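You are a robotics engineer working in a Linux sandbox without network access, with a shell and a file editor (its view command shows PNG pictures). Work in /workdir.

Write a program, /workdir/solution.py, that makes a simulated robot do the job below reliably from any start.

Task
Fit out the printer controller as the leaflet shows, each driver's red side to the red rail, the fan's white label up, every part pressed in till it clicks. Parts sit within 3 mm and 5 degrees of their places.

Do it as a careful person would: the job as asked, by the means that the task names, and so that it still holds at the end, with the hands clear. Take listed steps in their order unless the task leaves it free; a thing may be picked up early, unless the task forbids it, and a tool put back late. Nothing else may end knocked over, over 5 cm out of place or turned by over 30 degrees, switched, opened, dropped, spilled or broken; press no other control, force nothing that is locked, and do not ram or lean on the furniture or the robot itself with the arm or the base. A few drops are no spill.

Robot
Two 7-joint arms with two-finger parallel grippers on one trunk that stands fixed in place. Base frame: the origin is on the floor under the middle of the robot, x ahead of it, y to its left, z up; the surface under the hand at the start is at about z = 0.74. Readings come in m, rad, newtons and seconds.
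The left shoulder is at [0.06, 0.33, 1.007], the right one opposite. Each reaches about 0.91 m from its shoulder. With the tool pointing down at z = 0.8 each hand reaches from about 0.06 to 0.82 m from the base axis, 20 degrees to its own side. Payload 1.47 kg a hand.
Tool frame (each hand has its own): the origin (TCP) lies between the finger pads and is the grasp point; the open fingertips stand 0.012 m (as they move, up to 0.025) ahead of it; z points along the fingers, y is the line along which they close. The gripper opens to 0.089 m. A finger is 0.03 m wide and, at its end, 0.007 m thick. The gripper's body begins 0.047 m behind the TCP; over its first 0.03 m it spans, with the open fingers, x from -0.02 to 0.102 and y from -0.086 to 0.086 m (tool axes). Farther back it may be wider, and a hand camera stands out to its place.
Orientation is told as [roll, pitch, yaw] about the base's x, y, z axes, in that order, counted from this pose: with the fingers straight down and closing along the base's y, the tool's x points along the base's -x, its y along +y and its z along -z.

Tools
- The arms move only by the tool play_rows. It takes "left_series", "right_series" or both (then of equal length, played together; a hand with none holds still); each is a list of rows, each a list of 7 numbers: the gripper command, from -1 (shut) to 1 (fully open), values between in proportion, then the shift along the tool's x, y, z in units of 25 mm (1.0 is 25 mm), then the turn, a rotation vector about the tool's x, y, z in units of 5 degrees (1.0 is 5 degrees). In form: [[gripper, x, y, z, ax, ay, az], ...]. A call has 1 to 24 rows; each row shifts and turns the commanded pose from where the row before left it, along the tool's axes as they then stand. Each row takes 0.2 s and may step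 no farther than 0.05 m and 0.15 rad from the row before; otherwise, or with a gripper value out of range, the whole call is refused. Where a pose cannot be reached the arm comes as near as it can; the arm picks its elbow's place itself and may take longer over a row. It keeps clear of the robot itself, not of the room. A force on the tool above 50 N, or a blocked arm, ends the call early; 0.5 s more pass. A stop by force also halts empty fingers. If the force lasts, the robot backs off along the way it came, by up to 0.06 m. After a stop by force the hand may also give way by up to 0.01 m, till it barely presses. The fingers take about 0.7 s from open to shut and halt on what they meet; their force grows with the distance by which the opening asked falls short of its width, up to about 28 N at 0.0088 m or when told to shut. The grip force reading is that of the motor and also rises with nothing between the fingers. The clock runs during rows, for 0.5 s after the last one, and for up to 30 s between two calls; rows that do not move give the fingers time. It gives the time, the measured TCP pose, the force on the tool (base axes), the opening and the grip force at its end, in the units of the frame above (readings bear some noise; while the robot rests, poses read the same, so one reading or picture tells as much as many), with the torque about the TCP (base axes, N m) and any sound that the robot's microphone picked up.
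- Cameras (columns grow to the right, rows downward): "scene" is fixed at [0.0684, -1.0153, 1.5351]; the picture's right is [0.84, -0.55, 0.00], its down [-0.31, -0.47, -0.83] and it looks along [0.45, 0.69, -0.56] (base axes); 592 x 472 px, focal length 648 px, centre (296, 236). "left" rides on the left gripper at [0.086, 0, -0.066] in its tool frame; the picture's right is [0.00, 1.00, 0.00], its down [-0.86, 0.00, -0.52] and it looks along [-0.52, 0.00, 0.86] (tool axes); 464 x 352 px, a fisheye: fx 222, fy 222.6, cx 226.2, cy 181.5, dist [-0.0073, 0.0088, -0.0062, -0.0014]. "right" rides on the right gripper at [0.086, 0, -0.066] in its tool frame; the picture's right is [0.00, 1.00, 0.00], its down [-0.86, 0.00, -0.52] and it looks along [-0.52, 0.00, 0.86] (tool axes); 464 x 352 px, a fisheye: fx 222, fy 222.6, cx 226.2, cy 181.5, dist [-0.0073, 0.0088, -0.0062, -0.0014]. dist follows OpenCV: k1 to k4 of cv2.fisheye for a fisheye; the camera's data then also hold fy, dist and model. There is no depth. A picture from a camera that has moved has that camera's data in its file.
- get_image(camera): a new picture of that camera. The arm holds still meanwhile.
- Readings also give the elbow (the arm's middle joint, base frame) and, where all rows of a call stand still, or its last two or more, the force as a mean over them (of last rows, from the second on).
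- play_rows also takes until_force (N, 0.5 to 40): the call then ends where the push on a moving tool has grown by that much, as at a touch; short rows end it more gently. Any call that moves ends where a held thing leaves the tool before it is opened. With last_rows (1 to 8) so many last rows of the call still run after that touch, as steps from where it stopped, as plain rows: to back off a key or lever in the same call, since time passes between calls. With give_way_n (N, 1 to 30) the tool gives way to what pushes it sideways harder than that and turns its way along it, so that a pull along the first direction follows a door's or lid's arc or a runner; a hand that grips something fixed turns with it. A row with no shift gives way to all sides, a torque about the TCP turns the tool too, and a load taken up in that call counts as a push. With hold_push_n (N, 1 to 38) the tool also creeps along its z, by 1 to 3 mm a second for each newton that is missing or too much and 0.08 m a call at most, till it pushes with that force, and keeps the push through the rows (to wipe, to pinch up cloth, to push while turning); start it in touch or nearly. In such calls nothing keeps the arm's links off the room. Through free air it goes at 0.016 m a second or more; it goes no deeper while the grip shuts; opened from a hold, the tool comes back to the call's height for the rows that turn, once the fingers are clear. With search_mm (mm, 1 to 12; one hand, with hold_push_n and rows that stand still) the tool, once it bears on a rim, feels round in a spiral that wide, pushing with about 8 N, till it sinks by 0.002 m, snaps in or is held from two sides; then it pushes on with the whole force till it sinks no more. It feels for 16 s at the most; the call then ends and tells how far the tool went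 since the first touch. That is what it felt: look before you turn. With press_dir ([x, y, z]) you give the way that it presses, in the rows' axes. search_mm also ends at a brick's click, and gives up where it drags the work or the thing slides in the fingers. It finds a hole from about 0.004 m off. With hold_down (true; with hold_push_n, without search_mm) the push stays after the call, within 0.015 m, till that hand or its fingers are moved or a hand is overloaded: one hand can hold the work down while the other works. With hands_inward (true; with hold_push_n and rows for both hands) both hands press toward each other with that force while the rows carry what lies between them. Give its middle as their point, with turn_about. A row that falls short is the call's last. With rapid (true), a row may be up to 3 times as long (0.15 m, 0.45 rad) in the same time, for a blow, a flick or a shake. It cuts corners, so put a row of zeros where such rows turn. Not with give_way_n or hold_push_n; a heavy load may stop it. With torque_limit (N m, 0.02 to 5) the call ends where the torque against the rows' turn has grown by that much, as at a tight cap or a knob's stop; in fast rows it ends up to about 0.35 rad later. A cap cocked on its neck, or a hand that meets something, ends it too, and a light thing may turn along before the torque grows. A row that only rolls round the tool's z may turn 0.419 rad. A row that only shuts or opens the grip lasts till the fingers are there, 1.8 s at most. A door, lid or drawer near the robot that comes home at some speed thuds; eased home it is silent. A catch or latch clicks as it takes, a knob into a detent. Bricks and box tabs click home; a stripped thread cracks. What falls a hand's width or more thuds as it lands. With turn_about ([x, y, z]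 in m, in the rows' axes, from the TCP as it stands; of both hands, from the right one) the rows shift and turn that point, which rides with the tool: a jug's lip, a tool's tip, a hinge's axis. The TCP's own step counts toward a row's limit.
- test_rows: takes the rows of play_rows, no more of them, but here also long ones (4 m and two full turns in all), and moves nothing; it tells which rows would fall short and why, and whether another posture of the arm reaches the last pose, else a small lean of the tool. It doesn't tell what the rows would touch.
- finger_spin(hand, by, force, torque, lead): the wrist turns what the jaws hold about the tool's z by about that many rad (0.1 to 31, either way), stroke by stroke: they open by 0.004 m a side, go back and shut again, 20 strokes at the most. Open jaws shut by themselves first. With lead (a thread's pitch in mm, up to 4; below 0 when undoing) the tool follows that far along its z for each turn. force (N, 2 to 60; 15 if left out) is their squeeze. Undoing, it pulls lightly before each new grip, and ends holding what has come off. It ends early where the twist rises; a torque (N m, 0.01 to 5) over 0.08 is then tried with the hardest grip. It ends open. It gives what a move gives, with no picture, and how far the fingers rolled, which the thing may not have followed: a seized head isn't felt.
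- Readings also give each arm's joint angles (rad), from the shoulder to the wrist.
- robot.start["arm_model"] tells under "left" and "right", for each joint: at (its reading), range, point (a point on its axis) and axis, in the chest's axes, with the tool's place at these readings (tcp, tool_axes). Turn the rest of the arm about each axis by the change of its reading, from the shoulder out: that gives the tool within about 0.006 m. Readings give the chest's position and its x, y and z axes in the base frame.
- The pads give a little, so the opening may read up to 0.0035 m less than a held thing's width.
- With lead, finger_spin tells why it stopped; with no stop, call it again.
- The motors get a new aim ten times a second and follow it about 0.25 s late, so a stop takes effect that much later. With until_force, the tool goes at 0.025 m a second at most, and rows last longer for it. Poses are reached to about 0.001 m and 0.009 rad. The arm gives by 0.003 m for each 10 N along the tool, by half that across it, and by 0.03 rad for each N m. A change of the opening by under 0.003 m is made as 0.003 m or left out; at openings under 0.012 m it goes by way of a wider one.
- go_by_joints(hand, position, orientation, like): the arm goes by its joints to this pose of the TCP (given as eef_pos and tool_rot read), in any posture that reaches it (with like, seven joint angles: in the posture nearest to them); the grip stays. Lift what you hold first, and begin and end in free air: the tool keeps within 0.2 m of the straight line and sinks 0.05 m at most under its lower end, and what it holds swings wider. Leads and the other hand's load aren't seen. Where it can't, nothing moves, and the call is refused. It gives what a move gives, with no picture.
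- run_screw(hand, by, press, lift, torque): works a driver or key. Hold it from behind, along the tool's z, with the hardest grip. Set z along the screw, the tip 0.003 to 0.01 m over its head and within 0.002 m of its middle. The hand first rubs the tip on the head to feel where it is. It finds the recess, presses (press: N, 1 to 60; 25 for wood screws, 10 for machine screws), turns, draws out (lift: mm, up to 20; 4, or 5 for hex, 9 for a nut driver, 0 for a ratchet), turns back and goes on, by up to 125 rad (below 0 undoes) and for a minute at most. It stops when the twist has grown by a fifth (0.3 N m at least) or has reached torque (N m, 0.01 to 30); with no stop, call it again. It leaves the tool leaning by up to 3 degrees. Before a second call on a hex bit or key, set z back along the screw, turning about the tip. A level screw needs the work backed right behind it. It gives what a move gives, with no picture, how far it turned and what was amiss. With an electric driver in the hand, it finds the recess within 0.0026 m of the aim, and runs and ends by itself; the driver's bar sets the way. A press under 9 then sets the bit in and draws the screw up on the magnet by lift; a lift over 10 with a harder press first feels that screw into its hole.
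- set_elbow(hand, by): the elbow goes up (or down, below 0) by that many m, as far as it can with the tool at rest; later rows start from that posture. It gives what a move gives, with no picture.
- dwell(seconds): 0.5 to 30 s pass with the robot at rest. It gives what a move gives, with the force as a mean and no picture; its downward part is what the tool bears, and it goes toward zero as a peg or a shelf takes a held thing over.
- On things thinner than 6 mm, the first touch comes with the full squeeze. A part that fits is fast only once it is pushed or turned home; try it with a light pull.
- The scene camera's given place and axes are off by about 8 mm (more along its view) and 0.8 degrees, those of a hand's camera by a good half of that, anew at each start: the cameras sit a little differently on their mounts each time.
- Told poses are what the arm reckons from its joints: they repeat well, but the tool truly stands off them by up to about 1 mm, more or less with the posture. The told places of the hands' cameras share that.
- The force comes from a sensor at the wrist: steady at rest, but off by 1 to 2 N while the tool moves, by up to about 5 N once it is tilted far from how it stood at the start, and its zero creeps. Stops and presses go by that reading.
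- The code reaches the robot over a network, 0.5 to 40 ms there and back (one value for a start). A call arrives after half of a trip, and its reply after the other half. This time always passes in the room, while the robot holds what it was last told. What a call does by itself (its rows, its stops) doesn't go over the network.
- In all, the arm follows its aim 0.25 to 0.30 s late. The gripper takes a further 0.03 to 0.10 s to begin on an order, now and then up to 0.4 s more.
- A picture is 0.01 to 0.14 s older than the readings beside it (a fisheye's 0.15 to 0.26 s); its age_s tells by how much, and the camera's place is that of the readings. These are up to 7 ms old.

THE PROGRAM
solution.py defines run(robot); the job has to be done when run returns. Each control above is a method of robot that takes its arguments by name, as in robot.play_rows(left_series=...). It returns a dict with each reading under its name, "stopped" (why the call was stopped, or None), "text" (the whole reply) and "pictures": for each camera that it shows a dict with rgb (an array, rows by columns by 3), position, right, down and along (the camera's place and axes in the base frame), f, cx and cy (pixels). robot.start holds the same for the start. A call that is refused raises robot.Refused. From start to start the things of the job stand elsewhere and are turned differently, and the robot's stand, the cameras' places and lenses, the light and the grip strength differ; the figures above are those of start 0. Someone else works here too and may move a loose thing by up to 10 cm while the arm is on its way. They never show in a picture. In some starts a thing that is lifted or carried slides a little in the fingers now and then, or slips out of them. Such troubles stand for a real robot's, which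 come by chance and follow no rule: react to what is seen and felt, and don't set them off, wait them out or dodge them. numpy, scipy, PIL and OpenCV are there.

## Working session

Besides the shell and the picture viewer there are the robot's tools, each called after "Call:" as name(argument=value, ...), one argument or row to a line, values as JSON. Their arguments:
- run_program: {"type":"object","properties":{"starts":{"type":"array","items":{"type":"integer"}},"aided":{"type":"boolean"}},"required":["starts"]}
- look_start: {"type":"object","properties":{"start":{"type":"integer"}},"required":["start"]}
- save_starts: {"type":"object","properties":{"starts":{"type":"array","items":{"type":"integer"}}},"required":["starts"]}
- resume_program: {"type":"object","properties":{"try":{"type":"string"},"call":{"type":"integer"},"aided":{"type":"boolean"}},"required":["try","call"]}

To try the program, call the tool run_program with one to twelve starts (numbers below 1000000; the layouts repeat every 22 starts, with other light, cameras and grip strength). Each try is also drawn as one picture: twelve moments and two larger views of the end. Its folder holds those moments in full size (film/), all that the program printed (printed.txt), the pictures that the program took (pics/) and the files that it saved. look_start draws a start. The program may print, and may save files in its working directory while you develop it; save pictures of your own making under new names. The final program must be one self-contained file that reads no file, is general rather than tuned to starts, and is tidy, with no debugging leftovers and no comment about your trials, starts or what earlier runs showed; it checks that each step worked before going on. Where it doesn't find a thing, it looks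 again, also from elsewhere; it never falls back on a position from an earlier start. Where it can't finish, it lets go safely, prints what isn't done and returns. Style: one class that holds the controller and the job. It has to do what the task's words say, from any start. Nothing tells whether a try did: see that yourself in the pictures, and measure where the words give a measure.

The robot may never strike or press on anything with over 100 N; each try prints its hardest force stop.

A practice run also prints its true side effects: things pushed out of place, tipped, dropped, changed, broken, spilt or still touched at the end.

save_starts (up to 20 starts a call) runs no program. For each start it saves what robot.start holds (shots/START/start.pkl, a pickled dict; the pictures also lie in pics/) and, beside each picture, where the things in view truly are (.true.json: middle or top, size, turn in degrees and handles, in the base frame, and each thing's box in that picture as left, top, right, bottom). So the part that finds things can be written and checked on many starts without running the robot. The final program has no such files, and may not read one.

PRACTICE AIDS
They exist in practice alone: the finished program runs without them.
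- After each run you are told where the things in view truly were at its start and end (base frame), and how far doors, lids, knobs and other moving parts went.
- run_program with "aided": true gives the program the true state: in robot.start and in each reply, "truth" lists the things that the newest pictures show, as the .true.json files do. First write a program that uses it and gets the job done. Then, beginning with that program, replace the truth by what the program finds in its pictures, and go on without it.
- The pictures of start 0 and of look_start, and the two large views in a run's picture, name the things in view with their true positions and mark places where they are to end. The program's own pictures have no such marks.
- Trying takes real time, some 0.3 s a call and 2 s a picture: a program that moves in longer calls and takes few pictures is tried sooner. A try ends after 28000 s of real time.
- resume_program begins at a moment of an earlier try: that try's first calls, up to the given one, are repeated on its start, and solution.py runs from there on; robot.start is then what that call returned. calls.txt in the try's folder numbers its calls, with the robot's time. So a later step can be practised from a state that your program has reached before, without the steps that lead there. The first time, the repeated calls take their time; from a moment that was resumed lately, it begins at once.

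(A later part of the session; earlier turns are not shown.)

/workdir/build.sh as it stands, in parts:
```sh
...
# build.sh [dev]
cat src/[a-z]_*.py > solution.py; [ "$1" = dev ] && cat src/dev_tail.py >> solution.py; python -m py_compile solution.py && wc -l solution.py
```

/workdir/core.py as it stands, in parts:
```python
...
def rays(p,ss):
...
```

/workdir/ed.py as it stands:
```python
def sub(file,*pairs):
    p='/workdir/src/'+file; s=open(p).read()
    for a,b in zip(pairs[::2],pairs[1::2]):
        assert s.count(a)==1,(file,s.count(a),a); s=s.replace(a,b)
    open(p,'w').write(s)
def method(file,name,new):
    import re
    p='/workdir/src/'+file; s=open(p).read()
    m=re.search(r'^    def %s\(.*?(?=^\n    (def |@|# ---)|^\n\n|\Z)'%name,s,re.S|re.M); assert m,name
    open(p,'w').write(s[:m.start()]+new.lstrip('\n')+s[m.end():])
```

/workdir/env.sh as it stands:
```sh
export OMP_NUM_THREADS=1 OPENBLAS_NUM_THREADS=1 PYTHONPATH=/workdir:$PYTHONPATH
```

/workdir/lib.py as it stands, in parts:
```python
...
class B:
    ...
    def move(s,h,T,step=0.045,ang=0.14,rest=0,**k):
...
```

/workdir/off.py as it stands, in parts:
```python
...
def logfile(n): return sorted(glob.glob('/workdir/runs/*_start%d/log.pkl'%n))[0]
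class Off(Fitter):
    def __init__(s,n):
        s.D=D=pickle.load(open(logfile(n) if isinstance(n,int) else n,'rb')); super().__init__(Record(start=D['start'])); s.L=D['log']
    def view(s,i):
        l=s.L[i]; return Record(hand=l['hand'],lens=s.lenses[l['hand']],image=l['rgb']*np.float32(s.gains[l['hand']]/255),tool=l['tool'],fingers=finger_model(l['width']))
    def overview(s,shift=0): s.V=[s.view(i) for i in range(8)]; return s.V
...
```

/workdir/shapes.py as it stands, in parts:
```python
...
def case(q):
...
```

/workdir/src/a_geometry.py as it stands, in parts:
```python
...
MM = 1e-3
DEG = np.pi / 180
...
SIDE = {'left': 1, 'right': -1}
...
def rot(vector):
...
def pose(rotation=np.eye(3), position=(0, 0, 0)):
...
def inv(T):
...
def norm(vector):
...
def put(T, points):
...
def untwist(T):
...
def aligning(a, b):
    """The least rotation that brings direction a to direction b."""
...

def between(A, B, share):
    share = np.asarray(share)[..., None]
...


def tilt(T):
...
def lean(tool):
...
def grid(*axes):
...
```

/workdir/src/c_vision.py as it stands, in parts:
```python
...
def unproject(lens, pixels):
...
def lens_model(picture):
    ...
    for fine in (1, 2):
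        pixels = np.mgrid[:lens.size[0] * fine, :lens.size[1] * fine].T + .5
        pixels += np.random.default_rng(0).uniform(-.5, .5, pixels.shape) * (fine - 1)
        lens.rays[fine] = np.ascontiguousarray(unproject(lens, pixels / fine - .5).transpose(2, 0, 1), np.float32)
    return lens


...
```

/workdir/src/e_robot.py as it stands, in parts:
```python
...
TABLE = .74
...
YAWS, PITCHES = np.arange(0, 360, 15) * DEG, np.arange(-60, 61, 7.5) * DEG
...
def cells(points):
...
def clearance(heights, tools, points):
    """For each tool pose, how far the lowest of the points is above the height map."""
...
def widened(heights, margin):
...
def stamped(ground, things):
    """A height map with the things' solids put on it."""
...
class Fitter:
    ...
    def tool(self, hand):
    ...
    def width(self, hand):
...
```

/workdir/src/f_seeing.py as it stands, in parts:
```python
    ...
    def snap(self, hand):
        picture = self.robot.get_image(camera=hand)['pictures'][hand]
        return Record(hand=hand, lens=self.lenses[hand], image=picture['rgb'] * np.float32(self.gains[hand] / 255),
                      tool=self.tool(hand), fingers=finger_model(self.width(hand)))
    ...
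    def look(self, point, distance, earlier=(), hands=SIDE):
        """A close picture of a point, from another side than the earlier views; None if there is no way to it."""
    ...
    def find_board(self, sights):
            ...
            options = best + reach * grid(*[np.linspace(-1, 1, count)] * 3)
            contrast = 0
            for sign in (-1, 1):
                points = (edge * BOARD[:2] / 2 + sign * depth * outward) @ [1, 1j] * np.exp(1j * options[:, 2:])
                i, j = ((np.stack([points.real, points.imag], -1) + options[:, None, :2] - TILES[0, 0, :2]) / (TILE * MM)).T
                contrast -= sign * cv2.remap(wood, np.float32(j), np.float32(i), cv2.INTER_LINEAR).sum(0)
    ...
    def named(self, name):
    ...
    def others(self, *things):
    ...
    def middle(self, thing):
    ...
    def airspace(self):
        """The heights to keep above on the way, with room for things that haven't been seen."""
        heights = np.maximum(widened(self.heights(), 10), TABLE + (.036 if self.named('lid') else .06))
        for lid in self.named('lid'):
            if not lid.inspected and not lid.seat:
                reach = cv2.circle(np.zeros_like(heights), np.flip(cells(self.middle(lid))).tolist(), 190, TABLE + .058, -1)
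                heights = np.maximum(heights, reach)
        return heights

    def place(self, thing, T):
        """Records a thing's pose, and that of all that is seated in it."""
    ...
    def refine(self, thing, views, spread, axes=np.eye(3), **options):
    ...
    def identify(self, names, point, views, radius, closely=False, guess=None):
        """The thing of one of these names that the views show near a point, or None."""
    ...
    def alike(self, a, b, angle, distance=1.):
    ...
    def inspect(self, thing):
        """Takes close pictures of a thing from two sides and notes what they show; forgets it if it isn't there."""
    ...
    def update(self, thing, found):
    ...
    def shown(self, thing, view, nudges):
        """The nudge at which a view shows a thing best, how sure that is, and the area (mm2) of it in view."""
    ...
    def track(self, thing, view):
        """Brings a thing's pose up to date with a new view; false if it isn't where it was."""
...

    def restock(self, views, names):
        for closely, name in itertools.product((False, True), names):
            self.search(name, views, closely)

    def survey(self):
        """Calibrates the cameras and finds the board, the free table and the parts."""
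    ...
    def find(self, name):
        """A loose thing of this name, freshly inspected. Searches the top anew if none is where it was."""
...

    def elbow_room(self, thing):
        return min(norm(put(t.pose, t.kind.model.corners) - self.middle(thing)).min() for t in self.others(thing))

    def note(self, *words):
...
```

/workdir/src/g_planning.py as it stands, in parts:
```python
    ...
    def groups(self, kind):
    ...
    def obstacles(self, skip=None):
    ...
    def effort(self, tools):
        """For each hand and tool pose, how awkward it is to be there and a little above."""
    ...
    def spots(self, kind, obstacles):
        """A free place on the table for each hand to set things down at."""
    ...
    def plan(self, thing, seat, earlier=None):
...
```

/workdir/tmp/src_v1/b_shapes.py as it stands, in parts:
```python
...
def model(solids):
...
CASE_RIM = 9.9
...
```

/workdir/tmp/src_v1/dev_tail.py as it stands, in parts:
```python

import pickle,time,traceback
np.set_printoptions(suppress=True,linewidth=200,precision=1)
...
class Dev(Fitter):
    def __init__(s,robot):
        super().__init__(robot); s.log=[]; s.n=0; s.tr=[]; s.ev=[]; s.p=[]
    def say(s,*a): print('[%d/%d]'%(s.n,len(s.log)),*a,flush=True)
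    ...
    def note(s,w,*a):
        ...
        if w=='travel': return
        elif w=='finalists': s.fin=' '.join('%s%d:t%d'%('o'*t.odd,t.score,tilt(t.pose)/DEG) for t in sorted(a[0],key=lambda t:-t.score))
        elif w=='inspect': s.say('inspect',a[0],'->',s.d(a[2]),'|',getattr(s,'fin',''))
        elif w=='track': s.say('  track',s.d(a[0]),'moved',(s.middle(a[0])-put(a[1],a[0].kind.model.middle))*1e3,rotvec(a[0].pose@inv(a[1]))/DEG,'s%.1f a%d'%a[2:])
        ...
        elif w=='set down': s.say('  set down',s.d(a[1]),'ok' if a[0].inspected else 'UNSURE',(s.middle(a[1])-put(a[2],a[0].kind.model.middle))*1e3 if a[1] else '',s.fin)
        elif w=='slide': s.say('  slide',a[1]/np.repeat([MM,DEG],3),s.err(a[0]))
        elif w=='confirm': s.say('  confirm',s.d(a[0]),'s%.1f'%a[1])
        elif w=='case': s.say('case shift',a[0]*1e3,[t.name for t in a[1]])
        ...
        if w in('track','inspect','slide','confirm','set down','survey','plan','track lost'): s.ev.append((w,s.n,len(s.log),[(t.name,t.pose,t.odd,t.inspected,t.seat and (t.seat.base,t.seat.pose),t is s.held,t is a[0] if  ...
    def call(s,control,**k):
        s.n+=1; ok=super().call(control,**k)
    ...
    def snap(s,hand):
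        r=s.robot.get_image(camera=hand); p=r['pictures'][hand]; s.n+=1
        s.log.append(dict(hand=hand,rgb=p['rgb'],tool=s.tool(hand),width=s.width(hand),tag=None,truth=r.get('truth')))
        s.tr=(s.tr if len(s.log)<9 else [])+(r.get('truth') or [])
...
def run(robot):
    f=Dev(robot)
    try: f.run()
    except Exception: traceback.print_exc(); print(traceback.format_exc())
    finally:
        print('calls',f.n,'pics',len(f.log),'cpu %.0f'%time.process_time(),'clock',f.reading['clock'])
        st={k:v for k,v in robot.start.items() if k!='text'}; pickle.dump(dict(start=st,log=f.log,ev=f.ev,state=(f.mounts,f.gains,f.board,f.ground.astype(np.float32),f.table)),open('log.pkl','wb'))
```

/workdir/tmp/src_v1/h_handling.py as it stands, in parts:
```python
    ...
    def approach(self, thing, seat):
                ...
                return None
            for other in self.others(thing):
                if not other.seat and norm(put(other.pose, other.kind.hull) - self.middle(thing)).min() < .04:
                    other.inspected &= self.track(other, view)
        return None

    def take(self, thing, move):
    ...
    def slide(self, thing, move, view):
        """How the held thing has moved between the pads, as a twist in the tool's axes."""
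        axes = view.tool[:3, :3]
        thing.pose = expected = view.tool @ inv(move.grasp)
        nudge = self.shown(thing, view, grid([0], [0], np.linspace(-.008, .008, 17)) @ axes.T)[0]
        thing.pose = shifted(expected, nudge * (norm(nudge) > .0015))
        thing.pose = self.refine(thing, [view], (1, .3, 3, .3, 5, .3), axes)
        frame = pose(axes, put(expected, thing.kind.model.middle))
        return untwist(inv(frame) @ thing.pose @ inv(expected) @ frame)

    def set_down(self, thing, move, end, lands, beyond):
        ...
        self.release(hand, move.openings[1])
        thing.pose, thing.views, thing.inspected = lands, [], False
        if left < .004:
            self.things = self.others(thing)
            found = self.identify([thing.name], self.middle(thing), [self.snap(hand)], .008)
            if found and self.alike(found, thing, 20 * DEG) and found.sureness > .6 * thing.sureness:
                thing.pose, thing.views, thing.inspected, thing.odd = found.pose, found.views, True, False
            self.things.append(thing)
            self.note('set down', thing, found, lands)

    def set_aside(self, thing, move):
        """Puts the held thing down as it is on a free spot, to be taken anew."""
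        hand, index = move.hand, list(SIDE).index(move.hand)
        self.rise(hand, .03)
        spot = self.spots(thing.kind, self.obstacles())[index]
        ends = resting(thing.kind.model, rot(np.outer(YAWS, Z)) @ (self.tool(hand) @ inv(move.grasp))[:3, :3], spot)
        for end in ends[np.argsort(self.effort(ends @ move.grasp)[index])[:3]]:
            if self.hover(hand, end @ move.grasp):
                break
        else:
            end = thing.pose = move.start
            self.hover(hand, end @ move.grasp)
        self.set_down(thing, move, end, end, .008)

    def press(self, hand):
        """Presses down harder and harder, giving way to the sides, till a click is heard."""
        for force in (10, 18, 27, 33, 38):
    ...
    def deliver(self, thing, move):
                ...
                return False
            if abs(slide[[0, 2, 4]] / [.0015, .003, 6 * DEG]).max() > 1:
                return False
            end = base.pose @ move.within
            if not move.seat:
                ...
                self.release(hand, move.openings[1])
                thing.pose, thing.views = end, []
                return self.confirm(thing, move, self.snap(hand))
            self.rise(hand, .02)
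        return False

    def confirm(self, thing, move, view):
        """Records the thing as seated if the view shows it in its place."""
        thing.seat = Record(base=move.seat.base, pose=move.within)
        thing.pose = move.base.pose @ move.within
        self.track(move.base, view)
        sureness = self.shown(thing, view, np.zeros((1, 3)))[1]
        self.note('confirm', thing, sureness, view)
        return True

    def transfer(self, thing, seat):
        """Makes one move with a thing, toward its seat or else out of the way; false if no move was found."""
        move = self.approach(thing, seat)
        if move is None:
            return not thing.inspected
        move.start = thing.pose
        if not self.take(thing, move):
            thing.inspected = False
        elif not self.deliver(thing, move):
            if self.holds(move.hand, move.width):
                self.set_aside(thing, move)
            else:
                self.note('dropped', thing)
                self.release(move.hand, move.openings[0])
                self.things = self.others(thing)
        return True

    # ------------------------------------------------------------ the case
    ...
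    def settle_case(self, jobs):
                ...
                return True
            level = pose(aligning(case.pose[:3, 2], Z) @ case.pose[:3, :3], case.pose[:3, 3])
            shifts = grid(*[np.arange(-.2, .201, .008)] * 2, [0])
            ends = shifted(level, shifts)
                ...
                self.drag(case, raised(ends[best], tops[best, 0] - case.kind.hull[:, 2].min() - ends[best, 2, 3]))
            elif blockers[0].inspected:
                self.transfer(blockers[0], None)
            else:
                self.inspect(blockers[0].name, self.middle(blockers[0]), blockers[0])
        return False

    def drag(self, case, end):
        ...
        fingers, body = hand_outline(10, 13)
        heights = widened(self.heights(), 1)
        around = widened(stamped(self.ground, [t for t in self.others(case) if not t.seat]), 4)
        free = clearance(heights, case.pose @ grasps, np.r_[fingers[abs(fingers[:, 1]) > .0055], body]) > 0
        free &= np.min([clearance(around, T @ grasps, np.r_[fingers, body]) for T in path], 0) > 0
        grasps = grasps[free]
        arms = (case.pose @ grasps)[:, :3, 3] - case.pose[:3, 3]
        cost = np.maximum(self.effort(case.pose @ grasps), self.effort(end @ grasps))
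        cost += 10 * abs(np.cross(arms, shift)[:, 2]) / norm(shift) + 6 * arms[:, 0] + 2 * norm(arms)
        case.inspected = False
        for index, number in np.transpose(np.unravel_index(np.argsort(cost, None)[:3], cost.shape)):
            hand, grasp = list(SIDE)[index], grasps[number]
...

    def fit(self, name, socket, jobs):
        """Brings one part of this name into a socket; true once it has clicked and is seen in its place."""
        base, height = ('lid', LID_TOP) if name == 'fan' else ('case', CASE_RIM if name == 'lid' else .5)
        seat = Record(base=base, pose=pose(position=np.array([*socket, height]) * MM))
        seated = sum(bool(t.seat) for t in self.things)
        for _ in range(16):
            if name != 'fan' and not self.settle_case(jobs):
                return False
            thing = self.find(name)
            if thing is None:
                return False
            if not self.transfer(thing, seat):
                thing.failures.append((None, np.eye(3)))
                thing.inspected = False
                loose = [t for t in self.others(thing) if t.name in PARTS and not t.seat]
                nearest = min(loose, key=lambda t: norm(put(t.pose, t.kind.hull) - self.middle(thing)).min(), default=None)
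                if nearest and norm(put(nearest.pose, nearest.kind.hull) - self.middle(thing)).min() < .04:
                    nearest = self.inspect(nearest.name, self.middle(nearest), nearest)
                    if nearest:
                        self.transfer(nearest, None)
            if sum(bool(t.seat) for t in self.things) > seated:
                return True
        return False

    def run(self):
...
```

```bash
cd /workdir; . ./env.sh; python - <<'E'
from ed import *
sub('f_seeing.py',"""        heights = np.maximum(widened(self.heights(), 10), TABLE + (.036 if self.named('lid') else .06))
        for lid in self.named('lid'):
            if not lid.inspected and not lid.seat:
                reach = cv2.circle(np.zeros_like(heights), np.flip(cells(self.middle(lid))).tolist(), 190, TABLE + .058, -1)
                heights = np.maximum(heights, reach)
        return heights
""","""        return np.maximum(widened(self.heights(), 10), TABLE + (.04 if self.named('lid') else .06))
""",
"""    def elbow_room(self, thing):
        return min(norm(put(t.pose, t.kind.model.corners) - self.middle(thing)).min() for t in self.others(thing))
""","""    def distance(self, thing, other):
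        return norm(put(other.pose, other.kind.hull) - self.middle(thing)).min()

    def elbow_room(self, thing):
        return min(self.distance(thing, other) for other in self.others(thing))
""")
sub('h_handling.py',
"""            for other in self.others(thing):
                if not other.seat and norm(put(other.pose, other.kind.hull) - self.middle(thing)).min() < .04:
                    other.inspected &= self.track(other, view)
        return None
""","""            near = [t for t in self.others(thing) if not t.seat and self.distance(thing, t) < (.1 if t.name == 'lid' else .04)]
            for other in near:
                if not self.track(other, view):
                    earlier = None
                    if not self.inspect(other) and other.kind.large:
                        self.find(other.name)
        return None
""",
"""        axes = view.tool[:3, :3]
        thing.pose = expected = view.tool @ inv(move.grasp)
        nudge = self.shown(thing, view, grid([0], [0], np.linspace(-.008, .008, 17)) @ axes.T)[0]
""","""        axes = aligning(view.tool[:3, 2], -Z) @ view.tool[:3, :3]
        thing.pose = expected = view.tool @ inv(move.grasp)
        nudge = self.shown(thing, view, grid([0], [0], np.linspace(-.009, .005, 15)))[0]
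""",
'''"""How the held thing has moved between the pads, as a twist in the tool's axes."""''',
'''"""How the held thing has moved between the pads: across, down and round the line of closing."""''',
"        return untwist(inv(frame) @ thing.pose @ inv(expected) @ frame)\n",
"        return untwist(inv(frame) @ thing.pose @ inv(expected) @ frame)[[0, 2, 4]]\n",
"""        thing.pose, thing.views, thing.inspected = lands, [], False
        if left < .004:
            self.things = self.others(thing)
            found = self.identify([thing.name], self.middle(thing), [self.snap(hand)], .008)
            if found and self.alike(found, thing, 20 * DEG) and found.sureness > .6 * thing.sureness:
                thing.pose, thing.views, thing.inspected, thing.odd = found.pose, found.views, True, False
            self.things.append(thing)
""","""        thing.pose, thing.views, thing.inspected, thing.odd, thing.failures = lands, [], False, False, []
        thing.moves += 1
        if left < .006 and lean(self.tool(hand)) < 45 * DEG:
            self.things = self.others(thing)
            found = self.identify([thing.name], self.middle(thing), [self.snap(hand)], .008)
            self.things.append(thing)
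            if found and self.alike(found, thing, 20 * DEG) and found.sureness > .8:
                self.update(thing, found)
""",
"""            if abs(slide[[0, 2, 4]] / [.0015, .003, 6 * DEG]).max() > 1:
                return False
""","""            if abs(slide / [.0015, .0045, 6 * DEG]).max() > 1:
                return False
            if abs(slide / [.0015, .0015, 2.5 * DEG]).max() > 1:
                move.grasp = inv(thing.pose) @ view.tool
""",
"""                thing.pose, thing.views = end, []
                return self.confirm(thing, move, self.snap(hand))
""","""                self.confirm(thing, move, self.snap(hand))
                return True
""",
"""            elif blockers[0].inspected:
                self.transfer(blockers[0], None)
            else:
                self.inspect(blockers[0].name, self.middle(blockers[0]), blockers[0])
""","""            elif blockers[0].inspected or self.inspect(blockers[0]):
                self.transfer(blockers[0], None)
""",
"""            level = pose(aligning(case.pose[:3, 2], Z) @ case.pose[:3, :3], case.pose[:3, 3])
""","""            level = levelled(case.pose)
""",
"""        heights = widened(self.heights(), 1)
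""","""        level = levelled(case.pose)
        inside = [self.thing(t.name, level @ inv(case.pose) @ t.pose) for t in self.things if t is case or t.seat]
        heights = widened(stamped(np.zeros_like(self.ground), inside), 1)
""",
"clearance(heights, case.pose @ grasps, np.r_","clearance(heights, level @ grasps, np.r_",
"""        grasps = grasps[free]
""","""        case.inspected, grasps = False, grasps[free]
        if not free.any():
            return
""",
"""        case.inspected = False
        for index""","""        for index""",
"""        elif not self.deliver(thing, move):
            if self.holds(move.hand, move.width):
                self.set_aside(thing, move)
            else:
                self.note('dropped', thing)
                self.release(move.hand, move.openings[0])
                self.things = self.others(thing)
        return True
""","""        elif not self.deliver(thing, move):
            self.set_aside(thing, move)
        return True
""")
sub('a_geometry.py',"def between(A","""def levelled(T):
    return pose(aligning(T[:3, 2], Z) @ T[:3, :3], T[:3, 3])


def between(A""")
method('h_handling.py','set_aside','''
    def set_aside(self, thing, move):
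        """Puts the held thing down as it is, to be taken anew; if it has slipped out, looks for it below the hand."""
        hand, index = move.hand, list(SIDE).index(move.hand)
        if self.holds(hand, move.width):
            self.rise(hand, .03)
            spot = self.spots(thing.kind, self.obstacles())[index]
            ends = resting(thing.kind.model, rot(np.outer(YAWS, Z)) @ (self.tool(hand) @ inv(move.grasp))[:3, :3], spot)
            for end in [*ends[np.argsort(self.effort(ends @ move.grasp)[index])[:3]], move.start]:
                if self.holds(hand, move.width) and self.hover(hand, end @ move.grasp):
                    return self.set_down(thing, move, end, end, .008)
        self.note('dropped', thing)
        self.release(hand, move.openings[0])
        self.things = self.others(thing)
        self.restock([self.look(self.tool(hand)[:3, 3] * [1, 1, 0] + TABLE * Z, .24) or self.snap(hand)], [thing.name], [True])
''')
method('h_handling.py','confirm','''
    def confirm(self, thing, move, view):
        """Records a thing that has clicked as seated, if it is seen in its place."""
        thing.pose, thing.views, thing.odd = move.base.pose @ move.within, [], False
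        self.track(move.base, view)
        thing.pose = move.base.pose @ move.within
        wanted = self.thing(thing.name, thing.pose)
        thing.pose = self.refine(thing, [view], (3, 3, 1.5, 4, 4, 4))
        seen = self.shown(thing, view, np.zeros((1, 3)))[1] > .3
        self.note('confirm', thing, wanted, self.shown(thing, view, np.zeros((1, 3)))[1])
        if not (seen and self.alike(thing, wanted, 5 * DEG, .003)):
            thing.pose = wanted.pose
            if not (self.inspect(thing) and self.alike(thing, wanted, 8 * DEG, .004)):
                return
        thing.pose, thing.seat = wanted.pose, Record(base=move.seat.base, pose=move.within)
''')
method('h_handling.py','fit','''
    def fit(self, name, socket, jobs):
        """Brings one part of this name into a socket; true once it has clicked and is seen in its place."""
        base, height = ('lid', LID_TOP) if name == 'fan' else ('case', CASE_RIM if name == 'lid' else .5)
        seat = Record(base=base, pose=pose(position=np.array([*socket, height]) * MM))
        for _ in range(20):
            thing = (self.find(base) if name == 'fan' else self.settle_case(jobs)) and self.find(name)
            if not thing:
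                return False
            if not self.transfer(thing, seat):
                self.make_room(thing)
            if thing.seat:
                return True
        return False

    def make_room(self, thing):
        """For a thing that no move was found for: has it inspected anew, and moves its nearest neighbour away."""
        thing.failures += [(None, np.eye(3))] * 3
        thing.inspected = False
        loose = [t for t in self.others(thing) if t.name in PARTS and not t.seat and self.distance(thing, t) < .04]
        for nearest in sorted(loose, key=lambda t: self.distance(thing, t)):
            if self.inspect(nearest) and self.transfer(nearest, None):
                return
''')
sub('f_seeing.py',"""    def restock(self, views, names):
        for closely, name in itertools.product((False, True), names):
""","""    def restock(self, views, names, passes=(False, True)):
        for closely, name in itertools.product(passes, names):
""")
# dev tail
sub('dev_tail.py',"s.say('inspect',a[0],'->',s.d(a[2]),'|',getattr(s,'fin',''))","s.say('inspect',s.d(a[0]) if a[1] else a[0].name+' NOT FOUND','|',s.fin[:60])",
"' '.join('%s%d:t%d'%('o'*t.odd,t.score,tilt(t.pose)/DEG) for t in sorted(a[0],key=lambda t:-t.score))","' '.join('%s%d:t%d'%('o'*t.odd,t.merit-max(k.merit for k in a[0]),tilt(t.pose)/DEG) for t in sorted(a[0],key=lambda t:-t.merit))",
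"s.tr=[]; s.ev=[]","s.tr=[]; s.fin=''; s.ev=[]",
"s.say('  slide',a[1]/np.repeat([MM,DEG],3),s.err(a[0]))","s.say('  slide',a[1]/[MM,MM,DEG],s.err(a[0]))",
"s.say('  confirm',s.d(a[0]),'s%.1f'%a[1])","s.say('  confirm',s.d(a[0]),'off',mm(inv(a[1].pose)@a[0].pose),'s%.1f'%a[2],'yaw',[(k['yaw'],k['tilt']) for k in s.tr if 'size' in k and norm(k['centre']-s.middle(a[0]))<.005],round(np.arctan2(*a[0].pose[1::-1,0])/DEG))",
"hand=hand,rgb=p['rgb'],","hand=hand,",
"'clock',f.reading['clock'])","'clock',f.reading['clock'],'MB',resource.getrusage(0).ru_maxrss//1024,'real %.0f'%(time.time()-t0))",
"import pickle,time,traceback","import pickle,time,traceback,resource",
"    f=Dev(robot)\n","    t0=time.time(); f=Dev(robot)\n",
"    def call(s,control,**k):","""    def set_aside(s,thing,move): s.say('SET ASIDE',thing.name,'w%.1f'%s.width(move.hand)); return super().set_aside(thing,move)
    def overview(s,shift=0.): s.say('OVERVIEW'); return super().overview(shift)
    def call(s,control,**k):""",
"f.ground.astype(np.float32),f.table","f.ground.astype(np.float16),f.table")
s=open('off.py').read()
s=s.replace("s.L=D['log']","s.L=D['log']; s.P=sorted(glob.glob(os.path.dirname(logfile(n) if isinstance(n,int) else n)+'/pics/*.png'),key=lambda p:int(os.path.basename(p).split('_')[0]))[3:]")
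s=s.replace("l=s.L[i]; return","l=dict(s.L[i]); l['rgb']=l['rgb'] if 'rgb' in l else cv2.imread(s.P[i])[...,::-1]; return")
open('off.py','w').write(s)
E
sed -i "s/f.ground.astype(np.float16)/f.ground/" src/dev_tail.py
python - <<'E'
from off import *
f=Off('runs/014_start136/log.pkl'); print(len(f.P),len(f.L),(cv2.imread(f.P[150])[...,::-1]==f.L[150]['rgb']).all())
E
./build.sh dev; python tdry.py 110 112 113 116 120 111 118 2>&1 | tail -50
```

```text
205 205 True
1617 solution.py
110
  case [0.1 0.  0. ] []
   grasp left [-83.1    0.    27.09]
   grasp left [-83.1    0.    27.09]
   grasp right [-83.1    0.    27.09]
  0.7s
112
  case [ 0.1  -0.02  0.  ] []
   grasp right [ 8.   53.1  27.09]
   grasp left [ 8.   53.1  27.09]
   grasp left [ 8.   53.1  27.09]
  0.5s
113
  case [ 0.1  -0.01  0.  ] []
   grasp left [-83.1   24.    27.09]
   grasp left [-83.1   16.    27.09]
   grasp right [-83.1   24.    27.09]
  0.5s
116
  case [-0.07  0.02  0.  ] []
   grasp left [83.1   8.   27.09]
   grasp left [83.1   8.   27.09]
   grasp right [83.1   8.   27.09]
  0.5s
120
  case [0.1 0.  0. ] []
   grasp left [-83.1   -0.    27.09]
   grasp left [-83.1   -0.    27.09]
   grasp right [-83.1   -0.    27.09]
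  0.4s
111
  case [-0.02  0.01  0.  ] []
   grasp left [-24.   -53.1   27.09]
   grasp left [-24.   -53.1   27.09]
   grasp left [-32.   -53.1   27.09]
  0.9s
118
  case [-0.02  0.02  0.  ] []
   grasp right [-32.   -53.1   27.09]
   grasp right [-32.   -53.1   27.09]
   grasp left [-32.   -53.1   27.09]
  case [-0.13  0.    0.  ] []
   grasp right [ -0.   -53.1   27.09]
   grasp right [ -0.   -53.1   27.09]
   grasp left [ -0.   -53.1   27.09]
  1.2s
```

```bash
cd /workdir; . ./env.sh; cat > tmp/mem.py <<'E'
from off import *
import resource
def M(w): print(w,resource.getrusage(0).ru_maxrss//1024,'MB %.1fs'%time.process_time(),flush=True)
M('import'); D=pickle.load(open('runs/014_start137/log.pkl','rb')) if 0 else None
f=Off('runs/014_start137/log.pkl'); [l.pop('rgb') for l in f.L]; M('init (incl 60MB log)')
f.note=lambda *a:None; it=iter(range(8,200)); f.look=lambda *a,**k:f.view(next(it))
f.survey(); M('survey'); print([t.name for t in f.things[6:]])
print(f.inspect(f.named('case')[0])); M('case')
t=min(f.named('blue driver'),key=lambda t:t.pose[0,3]); print(f.inspect(t),f.middle(t),t.odd); M('driver')
m=f.plan(t,Record(base='case',pose=pose(position=np.array([-52,25,.5])*MM))); print(m.hand,m.cost); M('plan')
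for k in KINDS.values():
    if k.sockets: f.groups(k)
M('groups')
E
python tmp/mem.py
```

```text
import 87 MB 0.3s
init (incl 60MB log) 233 MB 1.3s
survey 404 MB 26.5s
['case', 'lid', 'blue driver', 'blue fuse', 'blue driver', 'blue driver', 'yellow driver', 'yellow driver', 'plug', 'plug', 'plug', 'red fuse', 'fan', 'wifi module']
True
case 404 MB 28.3s
True [0.45 0.07 0.75] False
driver 404 MB 33.0s
left 5.353776638380042
plan 404 MB 35.2s
groups 404 MB 39.5s
```

```bash
cd /workdir; . ./env.sh; free -m | head -2; python - <<'E'
from ed import *
sub('f_seeing.py',"""            contrast = 0
            for sign in (-1, 1):
                points = (edge * BOARD[:2] / 2 + sign * depth * outward) @ [1, 1j] * np.exp(1j * options[:, 2:])
""","""            contrast = 0
            for sign, piece in itertools.product((-1, 1), np.split(np.arange(len(edge)), 12)):
                points = (edge * BOARD[:2] / 2 + sign * depth * outward)[piece] @ [1, 1j] * np.exp(1j * options[:, 2:])
""")
sub('c_vision.py',"""        pixels = np.mgrid[:lens.size[0] * fine, :lens.size[1] * fine].T + .5
        pixels += np.random.default_rng(0).uniform(-.5, .5, pixels.shape) * (fine - 1)
        lens.rays[fine] = np.ascontiguousarray(unproject(lens, pixels / fine - .5).transpose(2, 0, 1), np.float32)
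""","""        pixels = np.mgrid[:lens.size[0] * fine, :lens.size[1] * fine].T + .5
        pixels += np.random.default_rng(0).uniform(-.5, .5, pixels.shape) * (fine - 1)
        lens.rays[fine] = np.stack([np.float32(unproject(lens, row / fine - .5).T) for row in pixels], 1)
""")
E
python - <<'E'
import pickle
for n in (136,137):
    p='/workdir/runs/014_start%d/log.pkl'%n; D=pickle.load(open(p,'rb')); [l.pop('rgb',0) for l in D['log']]; pickle.dump(D,open(p,'wb'))
E
sed -i "s/\[l.pop('rgb') for l in f.L\]; //" tmp/mem.py; python tmp/mem.py
```

```text
               total        used        free      shared  buff/cache   available
Mem:            3984         318        3289          13         600        3666
import 86 MB 0.3s
init (incl 60MB log) 134 MB 1.2s
survey 253 MB 26.3s
['case', 'lid', 'blue driver', 'blue fuse', 'blue driver', 'blue driver', 'yellow driver', 'yellow driver', 'plug', 'plug', 'plug', 'red fuse', 'fan', 'wifi module']
True
case 253 MB 28.4s
True [0.45 0.07 0.75] False
driver 255 MB 33.6s
left 5.353776638380042
plan 257 MB 35.4s
groups 258 MB 40.0s
```

Call:
run_program(
  starts=[132,134,135,138,139,142,143,146,147,150,151,152],
  aided=true,
)

```text
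start 132: the program ran to its end; ended at 0 s after 0 calls; force stops 0; side effects: none; picture: runs/015_start132/film.png
truly, at the start (base frame, m): controller case middle [0.506, -0.087, 0.759], turned -21.0 degrees; driver module middle [0.741, -0.33, 0.76], turned 149.0 degrees; driver module middle [0.482, -0.32, 0.748], turned -62.0 degrees; driver module middle [0.614, -0.224, 0.76], turned 163.0 degrees; driver module middle [0.462, -0.241, 0.748], turned 35.0 degrees; driver module middle [0.563, -0.375, 0.76], turned -169.0 degrees; terminal plug middle [0.653, -0.437, 0.751], turned -6.0 degrees; terminal plug middle [0.751, -0.383, 0.758], turned 13.0 degrees; terminal plug middle [0.764, -0.257, 0.758], turned -57.0 degrees; flat fuse middle [0.578, 0.012, 0.755], turned 10.0 degrees; flat fuse middle [0.525, 0.09, 0.755], turned -132.0 degrees; wifi module middle [0.554, 0.145, 0.767], turned -90.0 degrees; controller lid middle [0.721, 0.162, 0.774], turned 120.0 degrees; lid fan middle [0.741, -0.061, 0.762], turned -22.0 degrees; controller kit board middle [0.659, -0.09, 0.75], turned -90.0 degrees
truly, at the end (base frame, m): controller case middle [0.506, -0.087, 0.759], turned -21.0 degrees; driver module middle [0.741, -0.33, 0.76], turned 149.0 degrees; driver module middle [0.482, -0.32, 0.748], turned -62.0 degrees; driver module middle [0.614, -0.224, 0.76], turned 163.0 degrees; driver module middle [0.462, -0.241, 0.748], turned 35.0 degrees; driver module middle [0.563, -0.375, 0.76], turned -169.0 degrees; terminal plug middle [0.653, -0.437, 0.751], turned -6.0 degrees; terminal plug middle [0.751, -0.383, 0.758], turned 13.0 degrees; terminal plug middle [0.764, -0.257, 0.758], turned -57.0 degrees; flat fuse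 middle [0.578, 0.012, 0.755], turned 10.0 degrees; flat fuse middle [0.525, 0.09, 0.755], turned -132.0 degrees; wifi module middle [0.554, 0.145, 0.767], turned -90.0 degrees; controller lid middle [0.721, 0.162, 0.774], turned 120.0 degrees; lid fan middle [0.741, -0.061, 0.762], turned -22.0 degrees; controller kit board middle [0.659, -0.09, 0.75], turned -90.0 degrees
[0/0] OVERVIEW
Traceback (most recent call last):
  File "solution.py", line 1613, in run
    try: f.run()
         ~~~~~^^
  File "solution.py", line 1549, in run
    self.survey()
    ~~~~~~~~~~~^^
  File "solution.py", line 1065, in survey
    views = self.overview()
  File "solution.py", line 1596, in overview
    def overview(s,shift=0.): s.say('OVERVIEW'); return super().overview(shift)
                                                        ~~~~~~~~~~~~~~~~^^^^^^^
  File "solution.py", line 746, in overview
    self.take_up(hand)
    ~~~~~~~~~~~~^^^^^^
  File "solution.py", line 730, in take_up
    self.park('left' if hand == 'right' else 'right')
    ~~~~~~~~~^^^^^^^^^^^^^^^^^^^^^^^^^^^^^^^^^^^^^^^^
  File "solution.py", line 725, in park
    self.travel(hand, pose(rot(side * 130 * DEG * Z) @ DOWN, [.33, .56 * side, 1.06]))
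    ~~~~~~~~~~~^^^^^^^^^^^^^^^^^^^^^^^^^^^^^^^^^^^^^^^^^^^^^^^^^^^^^^^^^^^^^^^^^^^^^^^
  File "solution.py", line 1603, in travel
    ok=super().travel(hand,target)
  File "solution.py", line 713, in travel
    self.note('travel', hand, level.round(2), fold, (goal - start).round(1))
                              ^^^^^^^^^^^
AttributeError: 'float' object has no attribute 'round'
Traceback (most recent call last):
  File "solution.py", line 1613, in run
    try: f.run()
         ~~~~~^^
  File "solution.py", line 1549, in run
    self.survey()
    ~~~~~~~~~~~^^
  File "solution.py", line 1065, in survey
    views = self.overview()
  File "solution.py", line 1596, in overview
    def overview(s,shift=0.): s.say('OVERVIEW'); return super().overview(shift)
                                                        ~~~~~~~~~~~~~~~~^^^^^^^
  File "solution.py", line 746, in overview
    self.take_up(hand)
    ~~~~~~~~~~~~^^^^^^
  File "solution.py", line 730, in take_up
    self.park('left' if hand == 'right' else 'right')
    ~~~~~~~~~^^^^^^^^^^^^^^^^^^^^^^^^^^^^^^^^^^^^^^^^
  File "solution.py", line 725, in park
    self.travel(hand, pose(rot(side * 130 * DEG * Z) @ DOWN, [.33, .56 * side, 1.06]))
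    ~~~~~~~~~~~^^^^^^^^^^^^^^^^^^^^^^^^^^^^^^^^^^^^^^^^^^^^^^^^^^^^^^^^^^^^^^^^^^^^^^^
  File "solution.py", line 1603, in travel
    ok=super().travel(hand,target)
  File "solution.py", line 713, in travel
    self.note('travel', hand, level.round(2), fold, (goal - start).round(1))
                              ^^^^^^^^^^^
AttributeError: 'float' object has no attribute 'round'

calls 0 pics 0 cpu 1 clock 0.0 MB 139 real 2

start 134: the program ran to its end; ended at 0 s after 0 calls; force stops 0; side effects: none; picture: runs/015_start134/film.png
truly, at the start (base frame, m): controller case middle [0.497, -0.057, 0.758], turned 47.0 degrees; driver module middle [0.544, -0.347, 0.76], turned 48.0 degrees; driver module middle [0.524, -0.286, 0.76], turned -110.0 degrees; driver module middle [0.611, -0.259, 0.76], turned 7.0 degrees; driver module middle [0.467, -0.206, 0.748], turned 143.0 degrees; driver module middle [0.742, -0.272, 0.76], turned 114.0 degrees; terminal plug middle [0.659, -0.28, 0.758], turned -116.0 degrees; terminal plug middle [0.687, -0.369, 0.758], turned 127.0 degrees; terminal plug middle [0.732, -0.203, 0.758], turned -32.0 degrees; flat fuse middle [0.534, 0.225, 0.755], turned -41.0 degrees; flat fuse middle [0.587, 0.083, 0.755], turned 86.0 degrees; wifi module middle [0.561, 0.178, 0.767], turned -91.0 degrees; controller lid middle [0.716, 0.217, 0.774], turned -96.0 degrees; lid fan middle [0.727, -0.156, 0.762], turned -94.0 degrees; controller kit board middle [0.661, -0.059, 0.75], turned -91.0 degrees
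truly, at the end (base frame, m): controller case middle [0.497, -0.057, 0.758], turned 47.0 degrees; driver module middle [0.544, -0.347, 0.76], turned 48.0 degrees; driver module middle [0.524, -0.286, 0.76], turned -110.0 degrees; driver module middle [0.611, -0.259, 0.76], turned 7.0 degrees; driver module middle [0.467, -0.206, 0.748], turned 143.0 degrees; driver module middle [0.742, -0.272, 0.76], turned 114.0 degrees; terminal plug middle [0.659, -0.28, 0.758], turned -116.0 degrees; terminal plug middle [0.687, -0.369, 0.758], turned 127.0 degrees; terminal plug middle [0.732, -0.203, 0.758], turned -32.0 degrees; flat fuse middle [0.534, 0.225, 0.755], turned -41.0 degrees; flat fuse middle [0.587, 0.083, 0.755], turned 86.0 degrees; wifi module middle [0.561, 0.178, 0.767], turned -91.0 degrees; controller lid middle [0.716, 0.217, 0.774], turned -96.0 degrees; lid fan middle [0.727, -0.156, 0.762], turned -94.0 degrees; controller kit board middle [0.661, -0.059, 0.75], turned -91.0 degrees
[0/0] OVERVIEW
Traceback (most recent call last):
  File "solution.py", line 1613, in run
    try: f.run()
         ~~~~~^^
  File "solution.py", line 1549, in run
    self.survey()
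    ~~~~~~~~~~~^^
  File "solution.py", line 1065, in survey
    views = self.overview()
  File "solution.py", line 1596, in overview
    def overview(s,shift=0.): s.say('OVERVIEW'); return super().overview(shift)
                                                        ~~~~~~~~~~~~~~~~^^^^^^^
  File "solution.py", line 746, in overview
    self.take_up(hand)
    ~~~~~~~~~~~~^^^^^^
  File "solution.py", line 730, in take_up
    self.park('left' if hand == 'right' else 'right')
    ~~~~~~~~~^^^^^^^^^^^^^^^^^^^^^^^^^^^^^^^^^^^^^^^^
  File "solution.py", line 725, in park
    self.travel(hand, pose(rot(side * 130 * DEG * Z) @ DOWN, [.33, .56 * side, 1.06]))
    ~~~~~~~~~~~^^^^^^^^^^^^^^^^^^^^^^^^^^^^^^^^^^^^^^^^^^^^^^^^^^^^^^^^^^^^^^^^^^^^^^^
  File "solution.py", line 1603, in travel
    ok=super().travel(hand,target)
  File "solution.py", line 713, in travel
    self.note('travel', hand, level.round(2), fold, (goal - start).round(1))
                              ^^^^^^^^^^^
AttributeError: 'float' object has no attribute 'round'
Traceback (most recent call last):
  File "solution.py", line 1613, in run
    try: f.run()
         ~~~~~^^
  File "solution.py", line 1549, in run
    self.survey()
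    ~~~~~~~~~~~^^
  File "solution.py", line 1065, in survey
    views = self.overview()
  File "solution.py", line 1596, in overview
    def overview(s,shift=0.): s.say('OVERVIEW'); return super().overview(shift)
                                                        ~~~~~~~~~~~~~~~~^^^^^^^
  File "solution.py", line 746, in overview
    self.take_up(hand)
    ~~~~~~~~~~~~^^^^^^
  File "solution.py", line 730, in take_up
    self.park('left' if hand == 'right' else 'right')
    ~~~~~~~~~^^^^^^^^^^^^^^^^^^^^^^^^^^^^^^^^^^^^^^^^
  File "solution.py", line 725, in park
    self.travel(hand, pose(rot(side * 130 * DEG * Z) @ DOWN, [.33, .56 * side, 1.06]))
    ~~~~~~~~~~~^^^^^^^^^^^^^^^^^^^^^^^^^^^^^^^^^^^^^^^^^^^^^^^^^^^^^^^^^^^^^^^^^^^^^^^
  File "solution.py", line 1603, in travel
    ok=super().travel(hand,target)
  File "solution.py", line 713, in travel
    self.note('travel', hand, level.round(2), fold, (goal - start).round(1))
                              ^^^^^^^^^^^
AttributeError: 'float' object has no attribute 'round'

calls 0 pics 0 cpu 1 clock 0.0 MB 139 real 1

start 135: the program ran to its end; ended at 0 s after 0 calls; force stops 0; side effects: none; picture: runs/015_start135/film.png
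truly, at the start (base frame, m): controller case middle [0.443, -0.085, 0.757], turned 12.0 degrees; driver module middle [0.69, -0.237, 0.76], turned 38.0 degrees; driver module middle [0.412, 0.057, 0.748], turned -99.0 degrees; driver module middle [0.554, -0.324, 0.76], turned -165.0 degrees; driver module middle [0.45, -0.185, 0.748], turned -141.0 degrees; driver module middle [0.613, -0.359, 0.76], turned -83.0 degrees; terminal plug middle [0.652, -0.211, 0.758], turned -148.0 degrees; terminal plug middle [0.665, -0.31, 0.758], turned -119.0 degrees; terminal plug middle [0.567, -0.188, 0.758], turned 3.0 degrees; flat fuse middle [0.447, 0.046, 0.743], turned 174.0 degrees; flat fuse middle [0.476, 0.086, 0.755], turned 43.0 degrees; wifi module middle [0.511, 0.187, 0.767], turned -91.0 degrees; controller lid middle [0.642, 0.151, 0.774], turned 149.0 degrees; lid fan middle [0.702, -0.126, 0.762], turned 74.0 degrees; controller kit board middle [0.613, -0.049, 0.75], turned -91.0 degrees; microfibre cloth middle [0.608, -0.513, 0.76], its own corners [[0.596, -0.498, 0.741], [0.553, -0.582, 0.741], [0.68, -0.527, 0.741], [0.673, -0.41, 0.741]], 22% lying open
truly, at the end (base frame, m): controller case middle [0.443, -0.085, 0.757], turned 12.0 degrees; driver module middle [0.69, -0.237, 0.76], turned 38.0 degrees; driver module middle [0.412, 0.057, 0.748], turned -99.0 degrees; driver module middle [0.554, -0.324, 0.76], turned -165.0 degrees; driver module middle [0.45, -0.185, 0.748], turned -141.0 degrees; driver module middle [0.613, -0.359, 0.76], turned -83.0 degrees; terminal plug middle [0.652, -0.211, 0.758], turned -148.0 degrees; terminal plug middle [0.665, -0.31, 0.758], turned -119.0 degrees; terminal plug middle [0.567, -0.188,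 0.758], turned 3.0 degrees; flat fuse middle [0.447, 0.046, 0.743], turned 174.0 degrees; flat fuse middle [0.476, 0.086, 0.755], turned 43.0 degrees; wifi module middle [0.511, 0.187, 0.767], turned -91.0 degrees; controller lid middle [0.642, 0.151, 0.774], turned 149.0 degrees; lid fan middle [0.702, -0.126, 0.762], turned 74.0 degrees; controller kit board middle [0.613, -0.049, 0.75], turned -91.0 degrees; microfibre cloth middle [0.608, -0.513, 0.76], its own corners [[0.596, -0.498, 0.741], [0.553, -0.582, 0.741], [0.68, -0.527, 0.741], [0.673, -0.41, 0.741]], 22% lying open
[0/0] OVERVIEW
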